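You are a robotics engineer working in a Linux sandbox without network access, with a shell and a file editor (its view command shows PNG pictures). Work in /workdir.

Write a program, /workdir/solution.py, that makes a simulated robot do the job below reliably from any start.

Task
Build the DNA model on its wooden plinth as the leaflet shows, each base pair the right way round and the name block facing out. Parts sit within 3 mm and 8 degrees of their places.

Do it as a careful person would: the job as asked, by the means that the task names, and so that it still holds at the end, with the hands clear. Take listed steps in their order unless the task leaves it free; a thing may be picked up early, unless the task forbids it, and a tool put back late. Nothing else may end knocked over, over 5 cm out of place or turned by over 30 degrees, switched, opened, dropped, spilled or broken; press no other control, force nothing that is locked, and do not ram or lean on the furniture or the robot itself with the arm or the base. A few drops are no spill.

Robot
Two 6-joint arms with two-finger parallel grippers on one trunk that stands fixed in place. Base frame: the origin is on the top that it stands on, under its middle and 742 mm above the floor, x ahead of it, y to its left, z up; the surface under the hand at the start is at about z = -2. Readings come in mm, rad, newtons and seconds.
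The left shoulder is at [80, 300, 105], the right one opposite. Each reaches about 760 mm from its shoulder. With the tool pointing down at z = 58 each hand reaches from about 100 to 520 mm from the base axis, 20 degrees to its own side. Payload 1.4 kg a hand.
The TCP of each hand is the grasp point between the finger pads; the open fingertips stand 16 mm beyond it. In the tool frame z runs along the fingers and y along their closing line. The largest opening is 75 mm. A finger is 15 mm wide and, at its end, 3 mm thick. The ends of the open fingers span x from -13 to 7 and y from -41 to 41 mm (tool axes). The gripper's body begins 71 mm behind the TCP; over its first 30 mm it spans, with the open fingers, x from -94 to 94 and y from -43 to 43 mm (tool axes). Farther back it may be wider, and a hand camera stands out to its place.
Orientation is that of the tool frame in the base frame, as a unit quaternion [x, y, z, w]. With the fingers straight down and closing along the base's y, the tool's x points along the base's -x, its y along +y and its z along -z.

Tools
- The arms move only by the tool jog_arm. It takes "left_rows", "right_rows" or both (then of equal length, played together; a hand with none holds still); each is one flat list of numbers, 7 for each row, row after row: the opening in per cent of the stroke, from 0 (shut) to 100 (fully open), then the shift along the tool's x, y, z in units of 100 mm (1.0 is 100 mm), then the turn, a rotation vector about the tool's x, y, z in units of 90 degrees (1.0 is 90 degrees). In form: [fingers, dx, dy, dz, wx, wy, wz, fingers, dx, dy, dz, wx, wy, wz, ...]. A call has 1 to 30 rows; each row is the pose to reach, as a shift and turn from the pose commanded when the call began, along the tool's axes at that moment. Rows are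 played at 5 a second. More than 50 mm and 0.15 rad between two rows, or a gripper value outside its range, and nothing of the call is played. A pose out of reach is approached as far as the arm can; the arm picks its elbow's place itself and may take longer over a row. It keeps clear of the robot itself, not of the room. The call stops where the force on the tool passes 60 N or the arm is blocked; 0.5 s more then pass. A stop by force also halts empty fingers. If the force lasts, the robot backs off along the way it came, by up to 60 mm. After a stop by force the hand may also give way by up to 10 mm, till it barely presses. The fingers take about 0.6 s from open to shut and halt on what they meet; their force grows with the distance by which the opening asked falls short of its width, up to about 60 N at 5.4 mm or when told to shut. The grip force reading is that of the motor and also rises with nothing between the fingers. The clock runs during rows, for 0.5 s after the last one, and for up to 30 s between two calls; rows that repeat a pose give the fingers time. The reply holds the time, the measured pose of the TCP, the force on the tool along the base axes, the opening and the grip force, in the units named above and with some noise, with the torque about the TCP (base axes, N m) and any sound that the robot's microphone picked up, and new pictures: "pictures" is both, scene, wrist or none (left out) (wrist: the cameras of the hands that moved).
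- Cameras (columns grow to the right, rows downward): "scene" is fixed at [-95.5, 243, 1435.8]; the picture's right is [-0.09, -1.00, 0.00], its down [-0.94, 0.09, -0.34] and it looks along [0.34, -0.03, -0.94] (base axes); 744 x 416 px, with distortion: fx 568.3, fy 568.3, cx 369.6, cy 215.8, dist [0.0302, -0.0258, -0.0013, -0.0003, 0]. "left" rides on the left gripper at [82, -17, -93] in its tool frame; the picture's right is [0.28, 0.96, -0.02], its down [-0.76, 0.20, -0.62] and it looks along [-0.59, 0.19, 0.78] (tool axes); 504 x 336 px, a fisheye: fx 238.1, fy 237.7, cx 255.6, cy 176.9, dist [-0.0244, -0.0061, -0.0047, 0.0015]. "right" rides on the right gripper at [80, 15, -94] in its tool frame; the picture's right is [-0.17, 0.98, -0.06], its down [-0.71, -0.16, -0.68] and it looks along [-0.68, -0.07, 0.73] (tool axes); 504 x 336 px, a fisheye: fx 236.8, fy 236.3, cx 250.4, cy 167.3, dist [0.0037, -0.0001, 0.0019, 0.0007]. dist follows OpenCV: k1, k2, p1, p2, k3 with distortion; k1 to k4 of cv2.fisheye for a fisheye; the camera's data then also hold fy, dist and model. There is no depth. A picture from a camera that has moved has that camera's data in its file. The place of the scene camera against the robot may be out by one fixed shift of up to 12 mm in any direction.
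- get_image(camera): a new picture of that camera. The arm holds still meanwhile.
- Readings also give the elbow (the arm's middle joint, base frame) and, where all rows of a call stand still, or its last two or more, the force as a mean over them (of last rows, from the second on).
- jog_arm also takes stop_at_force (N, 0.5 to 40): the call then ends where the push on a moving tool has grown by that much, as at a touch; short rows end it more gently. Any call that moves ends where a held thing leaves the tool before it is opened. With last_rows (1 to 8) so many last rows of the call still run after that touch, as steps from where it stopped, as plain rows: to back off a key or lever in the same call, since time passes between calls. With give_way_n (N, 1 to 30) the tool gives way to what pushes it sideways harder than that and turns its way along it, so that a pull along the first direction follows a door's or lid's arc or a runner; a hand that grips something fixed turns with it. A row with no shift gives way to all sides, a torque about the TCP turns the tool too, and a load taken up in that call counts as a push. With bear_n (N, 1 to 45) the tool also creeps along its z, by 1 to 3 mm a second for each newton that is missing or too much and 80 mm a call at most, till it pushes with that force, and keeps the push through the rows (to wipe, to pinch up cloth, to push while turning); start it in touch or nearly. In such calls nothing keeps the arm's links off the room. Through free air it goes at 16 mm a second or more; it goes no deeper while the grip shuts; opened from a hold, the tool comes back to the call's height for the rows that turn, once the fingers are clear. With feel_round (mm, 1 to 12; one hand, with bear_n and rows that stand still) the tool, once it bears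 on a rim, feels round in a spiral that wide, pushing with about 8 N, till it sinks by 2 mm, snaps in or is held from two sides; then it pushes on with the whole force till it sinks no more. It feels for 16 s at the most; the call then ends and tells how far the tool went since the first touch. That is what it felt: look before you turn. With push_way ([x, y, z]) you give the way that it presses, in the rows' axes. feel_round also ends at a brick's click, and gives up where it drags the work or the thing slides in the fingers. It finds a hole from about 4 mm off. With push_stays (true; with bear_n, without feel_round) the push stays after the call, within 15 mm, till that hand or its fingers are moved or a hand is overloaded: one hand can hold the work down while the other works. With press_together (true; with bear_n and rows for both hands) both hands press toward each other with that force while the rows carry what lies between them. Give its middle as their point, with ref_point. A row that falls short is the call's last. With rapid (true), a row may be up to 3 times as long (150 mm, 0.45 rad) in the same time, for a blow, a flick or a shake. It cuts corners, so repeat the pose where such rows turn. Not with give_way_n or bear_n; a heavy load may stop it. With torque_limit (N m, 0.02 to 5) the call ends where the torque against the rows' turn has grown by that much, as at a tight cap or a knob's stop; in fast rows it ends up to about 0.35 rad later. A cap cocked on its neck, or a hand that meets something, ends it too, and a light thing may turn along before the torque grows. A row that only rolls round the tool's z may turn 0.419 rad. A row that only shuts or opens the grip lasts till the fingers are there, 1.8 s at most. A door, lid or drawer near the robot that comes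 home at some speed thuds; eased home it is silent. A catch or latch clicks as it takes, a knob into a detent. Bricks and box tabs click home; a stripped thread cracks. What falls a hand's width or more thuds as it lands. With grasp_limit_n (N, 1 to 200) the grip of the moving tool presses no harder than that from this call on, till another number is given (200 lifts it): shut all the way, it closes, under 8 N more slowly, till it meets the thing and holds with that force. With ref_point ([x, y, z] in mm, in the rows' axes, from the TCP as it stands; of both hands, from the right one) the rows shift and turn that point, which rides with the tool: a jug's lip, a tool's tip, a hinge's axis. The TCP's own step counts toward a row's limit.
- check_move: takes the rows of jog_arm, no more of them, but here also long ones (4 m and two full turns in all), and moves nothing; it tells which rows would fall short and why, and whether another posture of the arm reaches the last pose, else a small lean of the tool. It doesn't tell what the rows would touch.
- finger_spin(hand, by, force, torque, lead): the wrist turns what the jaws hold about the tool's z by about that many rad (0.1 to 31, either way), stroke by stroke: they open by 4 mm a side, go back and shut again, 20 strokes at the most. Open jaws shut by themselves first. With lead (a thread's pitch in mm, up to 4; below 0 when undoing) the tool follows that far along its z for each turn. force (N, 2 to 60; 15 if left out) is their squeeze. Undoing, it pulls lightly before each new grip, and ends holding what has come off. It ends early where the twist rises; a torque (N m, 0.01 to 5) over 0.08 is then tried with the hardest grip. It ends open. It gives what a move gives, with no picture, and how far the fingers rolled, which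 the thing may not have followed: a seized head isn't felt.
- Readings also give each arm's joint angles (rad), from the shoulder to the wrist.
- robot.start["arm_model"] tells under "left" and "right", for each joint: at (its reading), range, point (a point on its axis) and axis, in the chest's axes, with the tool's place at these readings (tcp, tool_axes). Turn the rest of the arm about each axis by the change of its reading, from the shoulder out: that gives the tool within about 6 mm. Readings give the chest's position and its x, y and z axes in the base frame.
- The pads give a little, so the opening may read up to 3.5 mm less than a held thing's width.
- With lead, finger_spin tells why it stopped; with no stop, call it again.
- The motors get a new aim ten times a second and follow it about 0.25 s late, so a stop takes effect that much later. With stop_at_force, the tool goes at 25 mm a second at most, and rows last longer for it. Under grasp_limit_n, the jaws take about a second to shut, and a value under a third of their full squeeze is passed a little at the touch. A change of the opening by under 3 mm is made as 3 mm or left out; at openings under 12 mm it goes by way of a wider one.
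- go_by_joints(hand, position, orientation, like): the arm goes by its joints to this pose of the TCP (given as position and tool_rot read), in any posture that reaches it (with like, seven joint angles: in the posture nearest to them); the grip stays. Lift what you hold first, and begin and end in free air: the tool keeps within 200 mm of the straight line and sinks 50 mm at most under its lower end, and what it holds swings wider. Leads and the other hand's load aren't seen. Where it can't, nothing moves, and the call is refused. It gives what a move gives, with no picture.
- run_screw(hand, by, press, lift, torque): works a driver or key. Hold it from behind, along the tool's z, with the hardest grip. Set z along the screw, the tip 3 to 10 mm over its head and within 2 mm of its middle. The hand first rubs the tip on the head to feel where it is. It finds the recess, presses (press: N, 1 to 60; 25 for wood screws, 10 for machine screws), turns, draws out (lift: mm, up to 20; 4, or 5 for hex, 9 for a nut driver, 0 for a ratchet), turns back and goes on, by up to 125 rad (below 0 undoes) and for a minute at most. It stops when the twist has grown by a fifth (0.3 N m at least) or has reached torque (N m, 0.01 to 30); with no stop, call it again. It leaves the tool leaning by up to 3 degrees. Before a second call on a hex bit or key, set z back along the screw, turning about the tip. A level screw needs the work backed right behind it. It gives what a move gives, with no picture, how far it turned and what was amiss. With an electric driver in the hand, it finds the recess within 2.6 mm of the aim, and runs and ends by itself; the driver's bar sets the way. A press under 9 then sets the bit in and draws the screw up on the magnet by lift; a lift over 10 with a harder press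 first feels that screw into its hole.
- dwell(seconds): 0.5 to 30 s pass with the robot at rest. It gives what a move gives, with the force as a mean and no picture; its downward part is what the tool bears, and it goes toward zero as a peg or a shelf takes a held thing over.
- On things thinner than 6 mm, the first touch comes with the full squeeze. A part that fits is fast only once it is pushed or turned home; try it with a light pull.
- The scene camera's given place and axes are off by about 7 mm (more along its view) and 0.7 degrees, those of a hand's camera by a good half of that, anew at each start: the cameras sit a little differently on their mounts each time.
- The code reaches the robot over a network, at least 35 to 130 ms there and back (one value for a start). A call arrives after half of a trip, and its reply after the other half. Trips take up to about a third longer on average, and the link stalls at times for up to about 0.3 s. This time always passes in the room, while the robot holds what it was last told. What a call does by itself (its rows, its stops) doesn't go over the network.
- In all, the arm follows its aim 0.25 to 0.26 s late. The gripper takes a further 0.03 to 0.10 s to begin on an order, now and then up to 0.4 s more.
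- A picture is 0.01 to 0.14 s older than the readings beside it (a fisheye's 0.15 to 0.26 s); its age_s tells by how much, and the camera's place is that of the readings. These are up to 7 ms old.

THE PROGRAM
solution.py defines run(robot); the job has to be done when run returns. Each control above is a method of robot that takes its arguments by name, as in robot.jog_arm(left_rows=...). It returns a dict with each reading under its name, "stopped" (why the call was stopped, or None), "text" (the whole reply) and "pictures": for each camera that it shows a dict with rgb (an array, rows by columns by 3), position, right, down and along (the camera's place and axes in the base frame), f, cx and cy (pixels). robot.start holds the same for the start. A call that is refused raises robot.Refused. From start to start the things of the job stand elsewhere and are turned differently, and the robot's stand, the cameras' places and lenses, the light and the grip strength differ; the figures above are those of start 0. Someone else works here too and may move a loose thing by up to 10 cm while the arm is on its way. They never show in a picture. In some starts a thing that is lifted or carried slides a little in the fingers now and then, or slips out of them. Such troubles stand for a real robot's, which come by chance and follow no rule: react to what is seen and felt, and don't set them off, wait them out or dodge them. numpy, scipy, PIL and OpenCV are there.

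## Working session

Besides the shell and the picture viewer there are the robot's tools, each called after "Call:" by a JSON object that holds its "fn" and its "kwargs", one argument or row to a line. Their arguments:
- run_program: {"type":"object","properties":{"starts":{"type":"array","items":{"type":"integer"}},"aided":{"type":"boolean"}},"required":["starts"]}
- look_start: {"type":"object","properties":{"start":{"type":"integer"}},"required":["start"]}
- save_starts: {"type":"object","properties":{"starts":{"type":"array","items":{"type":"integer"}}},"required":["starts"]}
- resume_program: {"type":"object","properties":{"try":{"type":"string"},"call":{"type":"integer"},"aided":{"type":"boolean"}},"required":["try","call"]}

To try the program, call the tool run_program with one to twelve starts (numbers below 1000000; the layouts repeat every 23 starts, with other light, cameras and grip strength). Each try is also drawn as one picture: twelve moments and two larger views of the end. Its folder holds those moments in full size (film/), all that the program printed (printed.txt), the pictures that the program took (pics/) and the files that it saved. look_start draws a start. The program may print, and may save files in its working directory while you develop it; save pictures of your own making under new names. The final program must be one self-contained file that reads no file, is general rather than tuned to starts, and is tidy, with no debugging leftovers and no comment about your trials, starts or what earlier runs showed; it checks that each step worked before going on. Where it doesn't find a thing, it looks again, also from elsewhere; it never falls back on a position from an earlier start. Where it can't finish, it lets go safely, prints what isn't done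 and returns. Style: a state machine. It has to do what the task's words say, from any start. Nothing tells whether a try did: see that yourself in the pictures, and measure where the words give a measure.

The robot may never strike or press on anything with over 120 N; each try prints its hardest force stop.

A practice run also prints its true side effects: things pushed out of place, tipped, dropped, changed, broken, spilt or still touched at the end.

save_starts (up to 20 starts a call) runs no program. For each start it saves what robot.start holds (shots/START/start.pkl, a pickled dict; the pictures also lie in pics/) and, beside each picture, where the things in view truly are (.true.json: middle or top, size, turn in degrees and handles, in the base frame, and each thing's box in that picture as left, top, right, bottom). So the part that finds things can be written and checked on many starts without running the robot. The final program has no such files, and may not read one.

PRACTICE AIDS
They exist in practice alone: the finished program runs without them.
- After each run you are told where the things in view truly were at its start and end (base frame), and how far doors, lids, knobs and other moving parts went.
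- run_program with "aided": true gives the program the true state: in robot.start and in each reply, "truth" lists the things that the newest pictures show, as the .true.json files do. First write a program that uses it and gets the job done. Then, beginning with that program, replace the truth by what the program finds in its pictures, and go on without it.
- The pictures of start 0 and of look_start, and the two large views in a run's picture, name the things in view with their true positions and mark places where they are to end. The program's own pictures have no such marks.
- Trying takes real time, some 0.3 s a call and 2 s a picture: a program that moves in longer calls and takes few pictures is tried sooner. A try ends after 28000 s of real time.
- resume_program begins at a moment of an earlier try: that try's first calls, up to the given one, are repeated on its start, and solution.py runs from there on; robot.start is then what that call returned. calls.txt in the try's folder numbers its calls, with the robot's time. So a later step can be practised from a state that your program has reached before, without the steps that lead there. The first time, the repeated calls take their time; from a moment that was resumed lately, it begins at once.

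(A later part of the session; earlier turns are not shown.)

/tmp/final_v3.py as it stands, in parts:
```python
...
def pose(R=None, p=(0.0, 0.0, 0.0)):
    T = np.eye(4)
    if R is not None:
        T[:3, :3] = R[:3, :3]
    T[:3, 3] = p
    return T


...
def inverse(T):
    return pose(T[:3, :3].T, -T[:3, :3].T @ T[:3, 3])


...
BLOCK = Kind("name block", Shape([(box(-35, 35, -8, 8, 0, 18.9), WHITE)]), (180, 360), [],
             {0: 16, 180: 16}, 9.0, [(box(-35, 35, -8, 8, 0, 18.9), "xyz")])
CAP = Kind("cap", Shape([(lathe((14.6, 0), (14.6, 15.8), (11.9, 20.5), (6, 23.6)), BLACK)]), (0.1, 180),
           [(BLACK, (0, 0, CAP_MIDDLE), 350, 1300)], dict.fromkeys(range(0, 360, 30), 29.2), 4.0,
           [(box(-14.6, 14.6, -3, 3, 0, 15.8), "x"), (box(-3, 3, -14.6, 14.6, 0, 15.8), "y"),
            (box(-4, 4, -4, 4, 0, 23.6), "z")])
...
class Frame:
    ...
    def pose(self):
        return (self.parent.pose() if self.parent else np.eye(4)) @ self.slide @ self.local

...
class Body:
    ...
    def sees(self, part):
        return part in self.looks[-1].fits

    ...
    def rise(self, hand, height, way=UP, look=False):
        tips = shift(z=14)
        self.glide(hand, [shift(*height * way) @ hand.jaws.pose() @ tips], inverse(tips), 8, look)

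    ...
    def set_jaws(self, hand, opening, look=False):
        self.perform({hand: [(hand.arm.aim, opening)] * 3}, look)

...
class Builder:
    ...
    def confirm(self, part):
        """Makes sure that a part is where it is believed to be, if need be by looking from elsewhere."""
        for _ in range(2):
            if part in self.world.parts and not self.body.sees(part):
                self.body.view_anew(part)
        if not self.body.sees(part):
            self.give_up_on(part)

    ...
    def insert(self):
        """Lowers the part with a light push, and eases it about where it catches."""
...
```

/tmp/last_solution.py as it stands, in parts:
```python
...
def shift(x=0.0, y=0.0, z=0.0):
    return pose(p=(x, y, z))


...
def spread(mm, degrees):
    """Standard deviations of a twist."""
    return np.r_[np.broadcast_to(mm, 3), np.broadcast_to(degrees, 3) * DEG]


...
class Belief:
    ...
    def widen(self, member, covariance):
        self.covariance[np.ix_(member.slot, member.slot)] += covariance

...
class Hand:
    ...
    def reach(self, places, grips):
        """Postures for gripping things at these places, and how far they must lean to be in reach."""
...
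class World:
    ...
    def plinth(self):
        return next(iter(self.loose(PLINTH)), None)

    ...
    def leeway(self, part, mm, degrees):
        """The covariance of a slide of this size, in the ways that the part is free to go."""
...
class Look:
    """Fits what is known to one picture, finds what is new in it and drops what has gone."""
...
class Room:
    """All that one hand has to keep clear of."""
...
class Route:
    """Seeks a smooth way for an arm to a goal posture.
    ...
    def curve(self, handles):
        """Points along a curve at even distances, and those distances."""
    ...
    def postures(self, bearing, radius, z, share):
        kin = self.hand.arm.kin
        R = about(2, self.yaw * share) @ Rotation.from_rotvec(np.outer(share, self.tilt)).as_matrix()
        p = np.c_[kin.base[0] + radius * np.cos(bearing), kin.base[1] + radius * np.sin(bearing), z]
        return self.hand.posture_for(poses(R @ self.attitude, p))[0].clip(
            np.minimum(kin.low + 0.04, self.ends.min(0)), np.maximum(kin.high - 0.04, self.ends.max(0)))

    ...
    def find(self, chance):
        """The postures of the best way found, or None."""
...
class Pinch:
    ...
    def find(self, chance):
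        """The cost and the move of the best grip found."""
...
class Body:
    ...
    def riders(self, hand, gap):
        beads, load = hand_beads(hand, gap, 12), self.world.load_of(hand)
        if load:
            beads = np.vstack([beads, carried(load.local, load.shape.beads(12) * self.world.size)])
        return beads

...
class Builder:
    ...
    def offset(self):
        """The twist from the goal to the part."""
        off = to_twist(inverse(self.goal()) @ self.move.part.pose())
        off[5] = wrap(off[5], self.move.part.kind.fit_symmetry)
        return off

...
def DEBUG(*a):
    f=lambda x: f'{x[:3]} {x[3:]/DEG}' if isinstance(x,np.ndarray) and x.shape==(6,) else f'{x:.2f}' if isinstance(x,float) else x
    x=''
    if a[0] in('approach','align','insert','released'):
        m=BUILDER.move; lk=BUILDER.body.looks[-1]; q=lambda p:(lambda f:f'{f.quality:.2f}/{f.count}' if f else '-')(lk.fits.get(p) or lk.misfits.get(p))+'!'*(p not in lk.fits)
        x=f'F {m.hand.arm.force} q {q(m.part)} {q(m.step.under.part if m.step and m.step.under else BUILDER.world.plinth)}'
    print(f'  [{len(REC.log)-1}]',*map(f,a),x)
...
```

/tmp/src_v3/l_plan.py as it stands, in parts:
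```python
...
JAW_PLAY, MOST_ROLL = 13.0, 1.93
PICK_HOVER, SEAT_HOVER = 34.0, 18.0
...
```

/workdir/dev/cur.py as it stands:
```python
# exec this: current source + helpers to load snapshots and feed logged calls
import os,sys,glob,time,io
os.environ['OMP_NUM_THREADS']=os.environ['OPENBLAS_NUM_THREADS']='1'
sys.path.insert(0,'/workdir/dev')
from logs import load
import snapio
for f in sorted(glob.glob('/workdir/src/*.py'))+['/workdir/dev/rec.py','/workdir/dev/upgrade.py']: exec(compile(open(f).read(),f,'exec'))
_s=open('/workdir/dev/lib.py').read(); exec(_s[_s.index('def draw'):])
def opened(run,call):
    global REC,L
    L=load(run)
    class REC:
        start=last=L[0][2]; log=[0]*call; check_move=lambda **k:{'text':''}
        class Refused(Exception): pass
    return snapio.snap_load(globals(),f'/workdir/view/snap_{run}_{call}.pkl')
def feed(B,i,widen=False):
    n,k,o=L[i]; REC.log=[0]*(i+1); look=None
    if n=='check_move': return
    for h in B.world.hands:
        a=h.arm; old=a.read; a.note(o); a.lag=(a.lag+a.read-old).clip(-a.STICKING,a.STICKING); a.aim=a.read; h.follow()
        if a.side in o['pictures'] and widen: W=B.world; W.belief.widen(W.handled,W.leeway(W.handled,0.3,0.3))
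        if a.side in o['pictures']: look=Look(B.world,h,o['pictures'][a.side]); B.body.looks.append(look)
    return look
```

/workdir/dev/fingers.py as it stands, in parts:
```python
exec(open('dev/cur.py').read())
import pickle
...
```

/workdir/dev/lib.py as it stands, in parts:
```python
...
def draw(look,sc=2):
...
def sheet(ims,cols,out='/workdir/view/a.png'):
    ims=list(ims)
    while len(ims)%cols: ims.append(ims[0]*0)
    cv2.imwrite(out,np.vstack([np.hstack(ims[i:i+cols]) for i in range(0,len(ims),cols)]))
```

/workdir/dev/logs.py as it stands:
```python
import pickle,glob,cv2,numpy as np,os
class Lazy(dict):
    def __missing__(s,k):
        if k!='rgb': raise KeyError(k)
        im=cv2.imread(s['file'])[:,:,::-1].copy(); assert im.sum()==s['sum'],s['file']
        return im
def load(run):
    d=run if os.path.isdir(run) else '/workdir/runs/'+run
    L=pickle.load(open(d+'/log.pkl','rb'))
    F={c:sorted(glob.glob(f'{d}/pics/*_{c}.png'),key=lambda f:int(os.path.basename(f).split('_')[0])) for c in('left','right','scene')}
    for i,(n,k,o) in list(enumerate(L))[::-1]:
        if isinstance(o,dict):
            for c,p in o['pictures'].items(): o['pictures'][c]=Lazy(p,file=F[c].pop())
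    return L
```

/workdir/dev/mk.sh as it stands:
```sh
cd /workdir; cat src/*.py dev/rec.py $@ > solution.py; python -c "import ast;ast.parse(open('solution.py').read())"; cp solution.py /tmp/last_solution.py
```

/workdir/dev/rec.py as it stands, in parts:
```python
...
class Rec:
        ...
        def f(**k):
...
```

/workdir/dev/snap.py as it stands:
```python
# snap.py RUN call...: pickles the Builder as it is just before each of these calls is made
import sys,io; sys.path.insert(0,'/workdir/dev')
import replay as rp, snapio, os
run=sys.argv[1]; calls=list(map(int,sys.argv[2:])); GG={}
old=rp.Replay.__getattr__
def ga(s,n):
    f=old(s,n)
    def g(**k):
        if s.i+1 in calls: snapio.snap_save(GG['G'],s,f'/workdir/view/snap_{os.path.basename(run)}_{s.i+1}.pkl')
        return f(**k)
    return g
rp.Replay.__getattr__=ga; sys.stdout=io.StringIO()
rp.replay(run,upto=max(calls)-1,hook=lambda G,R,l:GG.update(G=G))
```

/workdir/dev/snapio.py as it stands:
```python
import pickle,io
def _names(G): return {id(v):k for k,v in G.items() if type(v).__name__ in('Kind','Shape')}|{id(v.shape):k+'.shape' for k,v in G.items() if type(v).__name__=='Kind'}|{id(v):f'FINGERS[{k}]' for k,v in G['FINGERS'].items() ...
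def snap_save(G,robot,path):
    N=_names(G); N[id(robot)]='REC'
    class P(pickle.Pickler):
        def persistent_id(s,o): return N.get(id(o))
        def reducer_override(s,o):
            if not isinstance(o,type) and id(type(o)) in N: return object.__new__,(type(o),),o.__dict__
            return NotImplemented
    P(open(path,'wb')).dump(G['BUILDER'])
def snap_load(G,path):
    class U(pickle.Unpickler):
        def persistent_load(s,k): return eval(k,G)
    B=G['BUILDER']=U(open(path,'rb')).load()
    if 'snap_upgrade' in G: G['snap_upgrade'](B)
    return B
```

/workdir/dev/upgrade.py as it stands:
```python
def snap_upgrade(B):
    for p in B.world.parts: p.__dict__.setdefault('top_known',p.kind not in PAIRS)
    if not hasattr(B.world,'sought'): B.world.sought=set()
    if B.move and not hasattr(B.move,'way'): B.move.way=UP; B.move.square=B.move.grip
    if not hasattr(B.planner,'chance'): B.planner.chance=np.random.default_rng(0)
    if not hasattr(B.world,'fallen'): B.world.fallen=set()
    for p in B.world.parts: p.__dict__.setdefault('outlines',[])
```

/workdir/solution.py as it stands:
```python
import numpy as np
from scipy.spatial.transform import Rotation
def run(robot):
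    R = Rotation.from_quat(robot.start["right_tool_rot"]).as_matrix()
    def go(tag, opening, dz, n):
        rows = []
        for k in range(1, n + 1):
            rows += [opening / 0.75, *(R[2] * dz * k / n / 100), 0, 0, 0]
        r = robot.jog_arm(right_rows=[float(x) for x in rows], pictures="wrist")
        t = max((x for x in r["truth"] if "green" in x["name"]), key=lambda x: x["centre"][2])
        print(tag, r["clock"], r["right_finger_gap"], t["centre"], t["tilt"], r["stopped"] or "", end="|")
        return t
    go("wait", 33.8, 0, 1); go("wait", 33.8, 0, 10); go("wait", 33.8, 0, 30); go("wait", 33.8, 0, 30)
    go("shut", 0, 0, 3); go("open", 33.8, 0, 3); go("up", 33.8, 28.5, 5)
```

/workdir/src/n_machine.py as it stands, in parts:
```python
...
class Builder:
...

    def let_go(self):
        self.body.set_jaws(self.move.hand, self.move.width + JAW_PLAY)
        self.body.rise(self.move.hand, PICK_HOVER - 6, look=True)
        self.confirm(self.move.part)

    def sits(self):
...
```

```bash
cd /workdir && cp /tmp/final_v3.py solution.py; python - <<'E'
import sys; sys.path.insert(0,'dev'); from ed import *
sub('n','''    def let_go(self):
        self.body.set_jaws(self.move.hand, self.move.width + JAW_PLAY)
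        self.body.rise(self.move.hand, PICK_HOVER - 6, look=True)
        self.confirm(self.move.part)
''','''    def comes_free(self):
        """Opens the jaws, and tells whether the part stays behind rather than going along with a finger."""
        hand, part = self.move.hand, self.move.part
        # The pale block and the black cap hardly show in the fingers' shade.
        shows, held = part.kind not in (BLOCK, CAP), inverse(hand.jaws.pose()) @ part.pose()
        self.body.set_jaws(hand, self.move.width + JAW_PLAY, look=shows)
        aside = (inverse(hand.jaws.pose()) @ part.pose() - held)[1, 3]
        DEBUG("opened", part.kind.name, aside, self.body.sees(part)) if shows else 0
        return not shows or self.body.sees(part) and abs(aside) < JAW_PLAY / 3

    def let_go(self):
        for retries in (2, 1, 0):
            if self.comes_free() or not retries:
                break
            self.body.set_jaws(self.move.hand, 0.0)
        self.body.rise(self.move.hand, PICK_HOVER - 6, look=True)
        self.confirm(self.move.part)
''')
E
grep -n "JAW_PLAY" src/k_room.py src/l_plan.py | head -2; n=$(grep -n "no clear way" runs/045_start5013/trace.txt | head -1 | cut -d: -f1); sed -n "$((n-6)),$((n+24))p" runs/045_start5013/trace.txt | cut -c1-130; cat src/k_room.py
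```

```text
src/l_plan.py:6:JAW_PLAY, MOST_ROLL = 13.0, 1.93
src/l_plan.py:59:    beads = arm_beads(room.hand, postures.reshape(-1, 6), hand_beads(room.hand, width + JAW_PLAY, 7))
  [252] relay cost 6.36 direct 58.26 ideal 0.32 
[252] t=538 MOVE left rung [624. 490.  -1.] -> [340. 520.] w 15.0 lean -40
  [254] approach [ 6.88  0.02 48.1 ] F [ 1.3 -0.2  0.7] q 0.91/332 -!
  [255] approach [-7.79 -3.37  9.48] F [1.5 0.5 2.8] q 0.85/316 -!
  [256] approach [-3.77 -0.24 -1.29] F [ 0.1 -0.1  1. ] q 0.85/314 -!
  [257] approach [-2.73 -0.36 -1.37] F [-0.2 -0.3  1.4] q 0.80/312 -!
Setback: there is no clear way for the left arm
  [260] refuge [380. 480.] 0.00 0.00 
Setback: there is no clear way for the left arm
  [261] refuge [380. 480.] 0.00 0.00 
Setback: there is no clear way for the left arm
  [262] refuge [380. 480.] 0.00 0.00 
Setback: there is no clear way for the left arm
  [263] refuge [380. 480.] 0.00 0.00 
Setback: there is no clear way for the left arm
  [264] refuge [380. 480.] 0.00 0.00 
Setback: there is no clear way for the left arm
  [265] refuge [380. 480.] 0.00 0.00 
  [270] direct cost 1.26 ideal 0.32 
[270] t=585 MOVE left rung [379. 480.  -0.] -> rung 9 w 9.4 lean -15
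  [272] approach [-2.32  2.43 31.23] F [0.9 1.4 0.5] q 0.87/243 -!
  [273] approach [ 0.69 -0.24  1.13] F [-0.1 -0.5  0.7] q 0.89/236 -!
  [278] align [-1.12  1.65  9.32] [ 0.21  0.06 -0.09] F [-0.4  0.7 -0.6] q 0.81/190 0.92/92
  [279] align [-0.44  0.56  8.62] [-0.01 -0.17 -0.35] F [ 0.2 -0.3 -0.5] q 0.82/190 0.93/96
  [281] insert -3.00 [-0.23 -0.53 -0.23] [-0.1   0.23  0.25] F [ 0.2 -0.3  1.9] q 0.82/181 0.92/92
  [283] released [-0.15 -0.36 -0.04] [ 0.02 -0.1   0.32] [-0.53  0.21] F [-2.1  0.1 -1.4] q 0.84/216 0.96/89
  [283] relay cost 3.15 direct inf ideal 1.31 
[283] t=612 MOVE right G-C pair [413. -10.  -0.] -> [240.   0.] w 20.3 lean -10
  [287] approach [ 1.1  -3.63 35.66] F [-2.3 -1.  -0.7] q 0.99/174 -!
  [288] approach [-1.34  0.51  0.38] F [-0.6  0.1 -0.2] q 0.96/196 -!
  [295] direct cost 2.73 ideal 1.31 
# ---------------------------------------------------------------------------
# Room to move
# ---------------------------------------------------------------------------


def string(start, end, radius, count):
    """Balls (x, y, z, radius) from one point to another; the points may be arrays of points."""
    shares = np.linspace(0, 1, count)[:, None]
    points = np.asarray(start, float)[..., None, :] * (1 - shares) + np.asarray(end)[..., None, :] * shares
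    return np.concatenate([points, np.full(points.shape[:-1] + (1,), float(radius))], -1)


MAST = Shape([(lathe((50, 0), (50, 50), (44, 85), (30, 112)), BLACK), (rod((-8, 0, 100), (-155, 0, 600), 27), BLACK)])
ARM_FOOT = Shape([(box(-42, 42, -106, 106, 0, 64), BLACK), (lathe((50, 0), (60, 110), (54, 150), (30, 170)), BLACK)])
WHOLE_HELIX = Shape([(lathe((66, PLINTH_HUB), (66, 235)), PURPLE)])
GRIPPER_BODY = np.vstack([string((x, -33, -80), (x, 33, -80), 19, 4) for x in (-14, -34, -54, -74)]
                         + [string((-44, 0, -110), (-44, 0, -166), 38, 3)])


def hand_beads(hand, gap, spacing):
    """Balls that cover the gripper and its camera, in the jaws' frame."""
    camera = hand.camera.local[:3, 3]
    return np.vstack([GRIPPER_BODY, string((-10, 0, -118), camera - 12 * UP, 14, 5),
                      np.r_[camera + (6, 0, -10), 25]]
                     + [FINGERS[side].beads(spacing) + (0, side * gap / 2, 0, 0) for side in FINGERS])


def carried(T, beads):
    radii = np.broadcast_to(beads[:, 3:], T.shape[:-2] + (len(beads), 1))
    return np.concatenate([apply(T, beads[:, :3]), radii], -1)


def arm_beads(hand, postures, riders):
    """Balls that cover the arm in each posture, with those that ride on its jaws."""
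    T, points, axes = hand.chain(postures)
    _, shoulder, elbow, wrist, centre, _ = np.moveaxis(points, -2, 0)
    along = unit(wrist - elbow)
    crook = elbow + 14 * along + 58 * np.cross(along, axes[..., 2, :])
    return np.concatenate([string(0.35 * shoulder + 0.65 * elbow, elbow, 50, 4), string(crook, wrist, 44, 9),
                           string(wrist, centre - 45 * axes[..., 4, :], 40, 3), carried(T, riders)], -2)


class Room:
    """All that one hand has to keep clear of."""

    def __init__(self, world, hand, ignore=None, other_at_rest=False, model_built=False):
        self.hand, self.floor = hand, world.floor
        self.things = [(part.shape, part.pose(), world.size) for part in world.parts
                       if part is not ignore and part.parent is not hand.jaws]
        self.trunk = [(MAST, np.eye(4), 1.0)] + [(ARM_FOOT, shift(*each.arm.kin.base[:2]), 1.0) for each in world.hands]
        if world.leaflet:
            self.things.append((BOARD, world.leaflet[0] @ shift(-BOARD_MARGIN), world.leaflet[1]))
        if model_built and world.plinth:
            self.things.append((WHOLE_HELIX, world.plinth.pose(), world.size))
        self.peak = world.peak()
        other = world.other(hand)
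        self.other = arm_beads(other, other.rest if other_at_rest else other.arm.read,
                               hand_beads(other, other.arm.gap, 40))

    def clearance(self, beads, enough, things=None):
        """For each row of balls, the least gap to the other arm or any thing, up to what is enough."""
        least = np.full(len(beads), float(enough))
        rows, flat = np.repeat(np.arange(len(beads)), beads.shape[1]), beads.reshape(-1, 4)
        low, high = (flat[:, :3] - flat[:, 3:]).min(0), (flat[:, :3] + flat[:, 3:]).max(0)
        for shape, T, size in things or self.things + self.trunk:
            if np.linalg.norm(T[:3, 3] - T[:3, 3].clip(low, high)) > shape.reach * size + enough:
                continue
            local = apply(inverse(T), flat[:, :3]) / size
            outside = np.linalg.norm(local - local.clip(shape.low, shape.high), axis=1)
            near = np.flatnonzero(outside * size - flat[:, 3] < least[rows])
            if len(near):
                gaps = np.maximum(shape.distance(local[near]), outside[near] - 1e3 * (outside[near] == 0))
                np.minimum.at(least, rows[near], gaps * size - flat[near, 3])
        gaps = (cdist(flat[:, :3], self.other[:, :3]) - self.other[:, 3]).min(1) - flat[:, 3]
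        return np.minimum(least, gaps.reshape(beads.shape[:2]).min(1) - 25)

    def headroom(self, beads):
        """The gap to the table; the corners of the arm's motors stand out of their large balls."""
        return (beads[..., 2] - beads[..., 3] - 40 * (beads[..., 3] >= 40)).min(-1) - self.floor

    def berth(self, beads):
        """The gap to a wide column round the helix, which the least touch may topple."""
        outside = np.linalg.norm(beads[..., :2] - self.peak[:2], axis=-1) - 88
        return (np.maximum(outside, beads[..., 2] - self.peak[2]) - beads[..., 3]).min(-1)

    def gaps(self, postures, riders, enough):
        """For each posture: the clearance, the height over any part that may lie unseen, and the berth."""
        beads = arm_beads(self.hand, postures, riders)
        return np.c_[self.clearance(beads, enough), self.headroom(beads) - 22, self.berth(beads)]


class Route:
    """Seeks a smooth way for an arm to a goal posture.

    A way is a Bezier curve in bearing, radius, height and the share of the hand's turn.
    """

    LOWEST, HIGHEST = (-2.4, 20, 0, 0), (2.4, 680, 520, 1)

    def __init__(self, room, goal, riders, margin):
        self.room, self.hand, self.riders, self.margin = room, room.hand, riders, margin
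        self.ends = np.array([self.hand.arm.aim, goal])
        jaws = self.hand.chain(self.ends)[0]
        x, y = (jaws[:, :2, 3] - self.hand.arm.kin.base[:2]).T
        self.start, self.end = np.c_[np.arctan2(y, x), np.hypot(x, y), jaws[:, 2, 3], (0, 1)]
        self.attitude, change = jaws[0, :3, :3], jaws[1, :3, :3] @ jaws[0, :3, :3].T
        by_joints = np.diff(self.ends[:, 0] - self.ends[:, 5])[0]
        yaw = np.arctan2(change[1, 0] - change[0, 1], change[0, 0] + change[1, 1])
        self.yaw = by_joints + wrap(yaw - by_joints)
        self.tilt = rotation_vector(about(2, -self.yaw) @ change)
        self.gaps_at_ends = room.gaps(self.ends, riders, self.margin)

    def curve(self, handles):
        """Points along a curve at even distances, and those distances."""
        t = np.linspace(0, 1, 100)[:, None]
        fine = ((1 - t) ** 3 * self.start + t ** 3 * self.end
                + 3 * t * (1 - t) * ((1 - t) * handles[0] + t * handles[1]))
        steps = np.diff(fine, axis=0) * (1, 1, 1, 100 * (abs(self.yaw) + np.linalg.norm(self.tilt)))
        steps[:, 0] *= fine[1:, 1]
        gone = np.r_[0, np.cumsum(np.linalg.norm(steps, axis=1) + 1e-6)]
        marks = np.linspace(0, gone[-1], int(gone[-1] / 15) + 2)
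        return np.array([np.interp(marks, gone, column) for column in fine.T]), marks

    def postures(self, bearing, radius, z, share):
        kin = self.hand.arm.kin
        R = about(2, self.yaw * share) @ Rotation.from_rotvec(np.outer(share, self.tilt)).as_matrix()
        p = np.c_[kin.base[0] + radius * np.cos(bearing), kin.base[1] + radius * np.sin(bearing), z]
        return self.hand.posture_for(poses(R @ self.attitude, p))[0].clip(
            np.minimum(kin.low + 0.04, self.ends.min(0)), np.maximum(kin.high - 0.04, self.ends.max(0)))

    def weigh(self, handles, to_beat):
        """A way's cost, whether it is safe, and its postures. Short, low and roomy ways are cheap."""
        points, marks = self.curve(handles)
        cost = marks[-1] * (1 + points[2].mean() / 200)
        if cost > to_beat:
            return np.inf, False, None
        postures = self.postures(*points)
        if np.abs(np.diff(postures, axis=0)).max() > 0.5 or postures[:, 2].min() < 0.1:
            return np.inf, False, None
        from_ends = np.array([marks, marks[::-1]])[..., None]
        wanted = (self.gaps_at_ends[:, None] + from_ends * (0.3, 0.3, 0.1)).min(0).clip(None, self.margin)
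        lack = (wanted - self.room.gaps(postures, self.riders, self.margin)).clip(0)
        return cost + (lack ** 2).sum(0) @ (10, 10, 2), (lack <= 1 + 0.3 * wanted.clip(0))[:, :2].all(), postures

    def find(self, chance):
        """The postures of the best way found, or None."""
        handles = self.start + np.c_[[1 / 3, 2 / 3]] * (self.end - self.start)
        least, safe, postures = self.weigh(handles, np.inf)
        for attempt in range(700):
            if safe and attempt >= 90:
                break
            stir = chance.normal(0, (0.2, 70, 60, 0.4), (2, 4))
            if attempt < 30 or (attempt % 2 and not safe):
                detour = stir + (0, chance.normal(-50, 160), chance.exponential(150), 0)
                tried = self.start + np.sort(chance.uniform(-0.4, 1.4, (2, 1)).clip(0, 1), 0) * (self.end - self.start)
                tried += chance.uniform() * detour
            else:
                tried = handles + chance.uniform(0.1, 0.7) * stir
            tried = tried.clip(self.LOWEST, self.HIGHEST)
            outcome = self.weigh(tried, least if safe else np.inf)
            if (not outcome[1], outcome[0]) < (not safe, least):
                handles, (least, safe, postures) = tried, outcome
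        DEBUG("route", attempt, np.r_[self.gaps_at_ends[:, 2], self.room.gaps(postures, self.riders, 18).min(0)].round()) if postures is not None and (attempt > 90 or self.room.gaps(postures, self.riders, 18)[:, 2].min() < min(16, *self.gaps_at_ends[:, 2]) - 8) else 0
        return [*postures[1:-1], self.ends[1]] if safe else None
```

```bash
cd /workdir && python - <<'E'
import sys; sys.path.insert(0,'/workdir/dev')
from logs import load
import numpy as np
L=load('045_start5013')
for i in range(257,269):
    n,k,o=L[i]
    if n=='check_move': print(i,len(k['left_rows'])//7,o['text'][:330] if i in (260,261,265,266) else o['text'][:60])
    else: print(i,n,o['left_position'],o['left_joint angles'],o['left_finger_gap'])
print(L[259][2]['right_position'])
E
```

```text
257 jog_arm [623.0, 492.3, 29.1] [-0.431, 1.232, 0.0, 0.351, 1.082, 1.03, -0.728] 27.6
258 jog_arm [623.4, 491.9, 29.6] [-0.431, 1.232, 0.0, 0.349, 1.082, 1.025, -0.73] 14.0
259 jog_arm [618.3, 488.2, 56.5] [-0.429, 1.19, 0.0, 0.325, 1.138, 1.028, -0.731] 14.0
260 jog_arm [617.0, 488.1, 74.9] [-0.429, 1.164, 0.0, 0.311, 1.159, 1.03, -0.73] 14.0
261 jog_arm [613.0, 485.6, 101.9] [-0.428, 1.121, 0.0, 0.291, 1.196, 1.028, -0.731] 14.0
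262 jog_arm [611.3, 484.9, 114.5] [-0.428, 1.07, 0.0, 0.349, 1.171, 1.026, -0.73] 14.0
263 jog_arm [609.7, 483.5, 131.4] [-0.428, 1.058, 0.0, 0.307, 1.201, 1.03, -0.733] 14.0
264 jog_arm [607.1, 481.8, 142.4] [-0.426, 1.031, 0.0, 0.316, 1.206, 1.026, -0.73] 14.0
265 jog_arm [602.7, 479.6, 157.1] [-0.426, 0.995, 0.0, 0.333, 1.215, 1.026, -0.731] 14.0
266 27 every row is in reach
267 jog_arm [387.2, 476.4, 58.4] [-0.312, 0.52, 0.0, 1.475, 1.353, 2.22, 1.899] 14.0
268 jog_arm [386.0, 474.1, 25.3] [-0.307, 0.543, 0.0, 1.574, 1.227, 2.22, 1.895] 14.0
[169.0, -429.4, 159.4]
```

```bash
cd /workdir && (python dev/snap.py runs/045_start5013 259 261 263 & python dev/snap.py runs/045_start5016 263 ; wait) 2>&1 | tail -3; cat > /tmp/t8.py <<'E'
exec(open('dev/cur.py').read())
np.set_printoptions(precision=3,suppress=True)
for c in (259,261,263):
    B=BUILDER=opened('045_start5013',c); feed(B,c); m=B.move; h=m.hand
    goal=h.reach(shift(z=PICK_HOVER)@m.spot,inverse(m.part.local))[0]
    R=Route(Room(B.world,h),goal,B.body.riders(h,h.arm.gap),18)
    pts,_=R.curve(R.start+np.c_[[1/3,2/3]]*(R.end-R.start)); P=R.postures(*pts)
    print(c,'aim',h.arm.aim,'read',h.arm.read,'\n',P[:4,2],np.abs(np.diff(P,axis=0)).max(),h.arm.kin.low[2], R.find(B.body.chance) is not None)
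E
python /tmp/t8.py
```

```text
259 aim [0.428 1.187 0.092 1.375 0.543 0.731] read [0.428 1.187 0.092 1.375 0.543 0.731] 
 [0.092 0.411 0.576 0.706] 0.3187336751681948 -0.20521599498571175 False
261 aim [0.428 1.146 0.    1.462 0.542 0.731] read [0.428 1.146 0.    1.462 0.542 0.731] 
 [0.    0.499 0.697 0.841] 0.49907551844509357 -0.20521599498571175 False
263 aim [0.426 1.066 0.048 1.451 0.54  0.733] read [0.426 1.066 0.048 1.451 0.54  0.733] 
 [0.048 0.496 0.69  0.83 ] 0.4479219387064941 -0.20521599498571175 False
```

```bash
cd /workdir && python - <<'E'
import sys; sys.path.insert(0,'dev'); from ed import *
sub('k','''        if np.abs(np.diff(postures, axis=0)).max() > 0.5 or postures[:, 2].min() < 0.1:
''','''        jumps = np.abs(np.diff(postures, axis=0))
        # Only at the start may the arm be stretched out, where its elbow turns fast.
        jumps[0, 2] = 0
        if jumps.max() > 0.5 or postures[1:, 2].min() < 0.1:
''')
E
python /tmp/t8.py | grep -o "True\|False" | tr '\n' ' '; ls runs/047_start5016/pics | grep right.png | tr '\n' ' '; cat > /tmp/t9.py <<'E'
exec(open('dev/cur.py').read())
import json
B=BUILDER=opened('045_start5016',263); feed(B,263,True); m=B.move; h=m.hand; part=m.part; W=B.world
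part.put(W.plinth, inverse(W.plinth.pose()) @ B.goal(), spread((0.7, 0.7, 0.5), (0.4, 0.4, 1.2)))
fs=sorted(glob.glob('runs/047_start5016/pics/*right.png')); ims=[]
def fake(f):
    def set_jaws(hand,opening,look=False):
        feed(B,264); d=json.load(open(f[:-3]+'json')); d['rgb']=cv2.imread(f)[:,:,::-1]
        W.belief.widen(part,W.leeway(part,0.3,0.3)); B.body.looks.append(Look(W,h,d)); ims.append(draw(B.body.looks[-1],2)[150:600,350:750])
    B.body.set_jaws=set_jaws; print(f[-13:],B.comes_free(),B.offset()[:3].round(1))
fake(fs[-7]); fake(fs[-6]); fake(fs[-2]); sheet(ims,3)
E
python /tmp/t9.py
```

```text
True True True 312_right.png 313_right.png 314_right.png 315_right.png 316_right.png 317_right.png 318_right.png   [264] opened A-T pair -0.19 False 
312_right.png False [-0.1 -0.  -0. ]
  [264] opened A-T pair 0.06 False 
313_right.png False [-0.1 -0.1 -0. ]
  [264] opened A-T pair -0.34 True 
317_right.png True [0.1 1.2 0. ]
```

View /workdir/view/a.png

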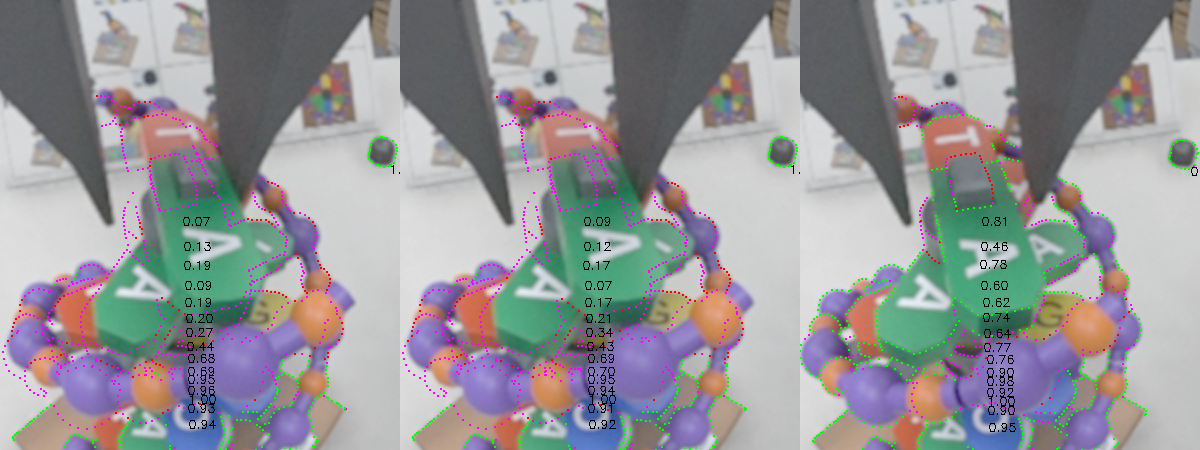

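```bash
cd /workdir && python dev/final.py && cp solution.py /tmp/final_v4.py && sh dev/mk.sh
```

```text
undefined set()
2905 lines; long: [] trailing: [] blank3: 0
```

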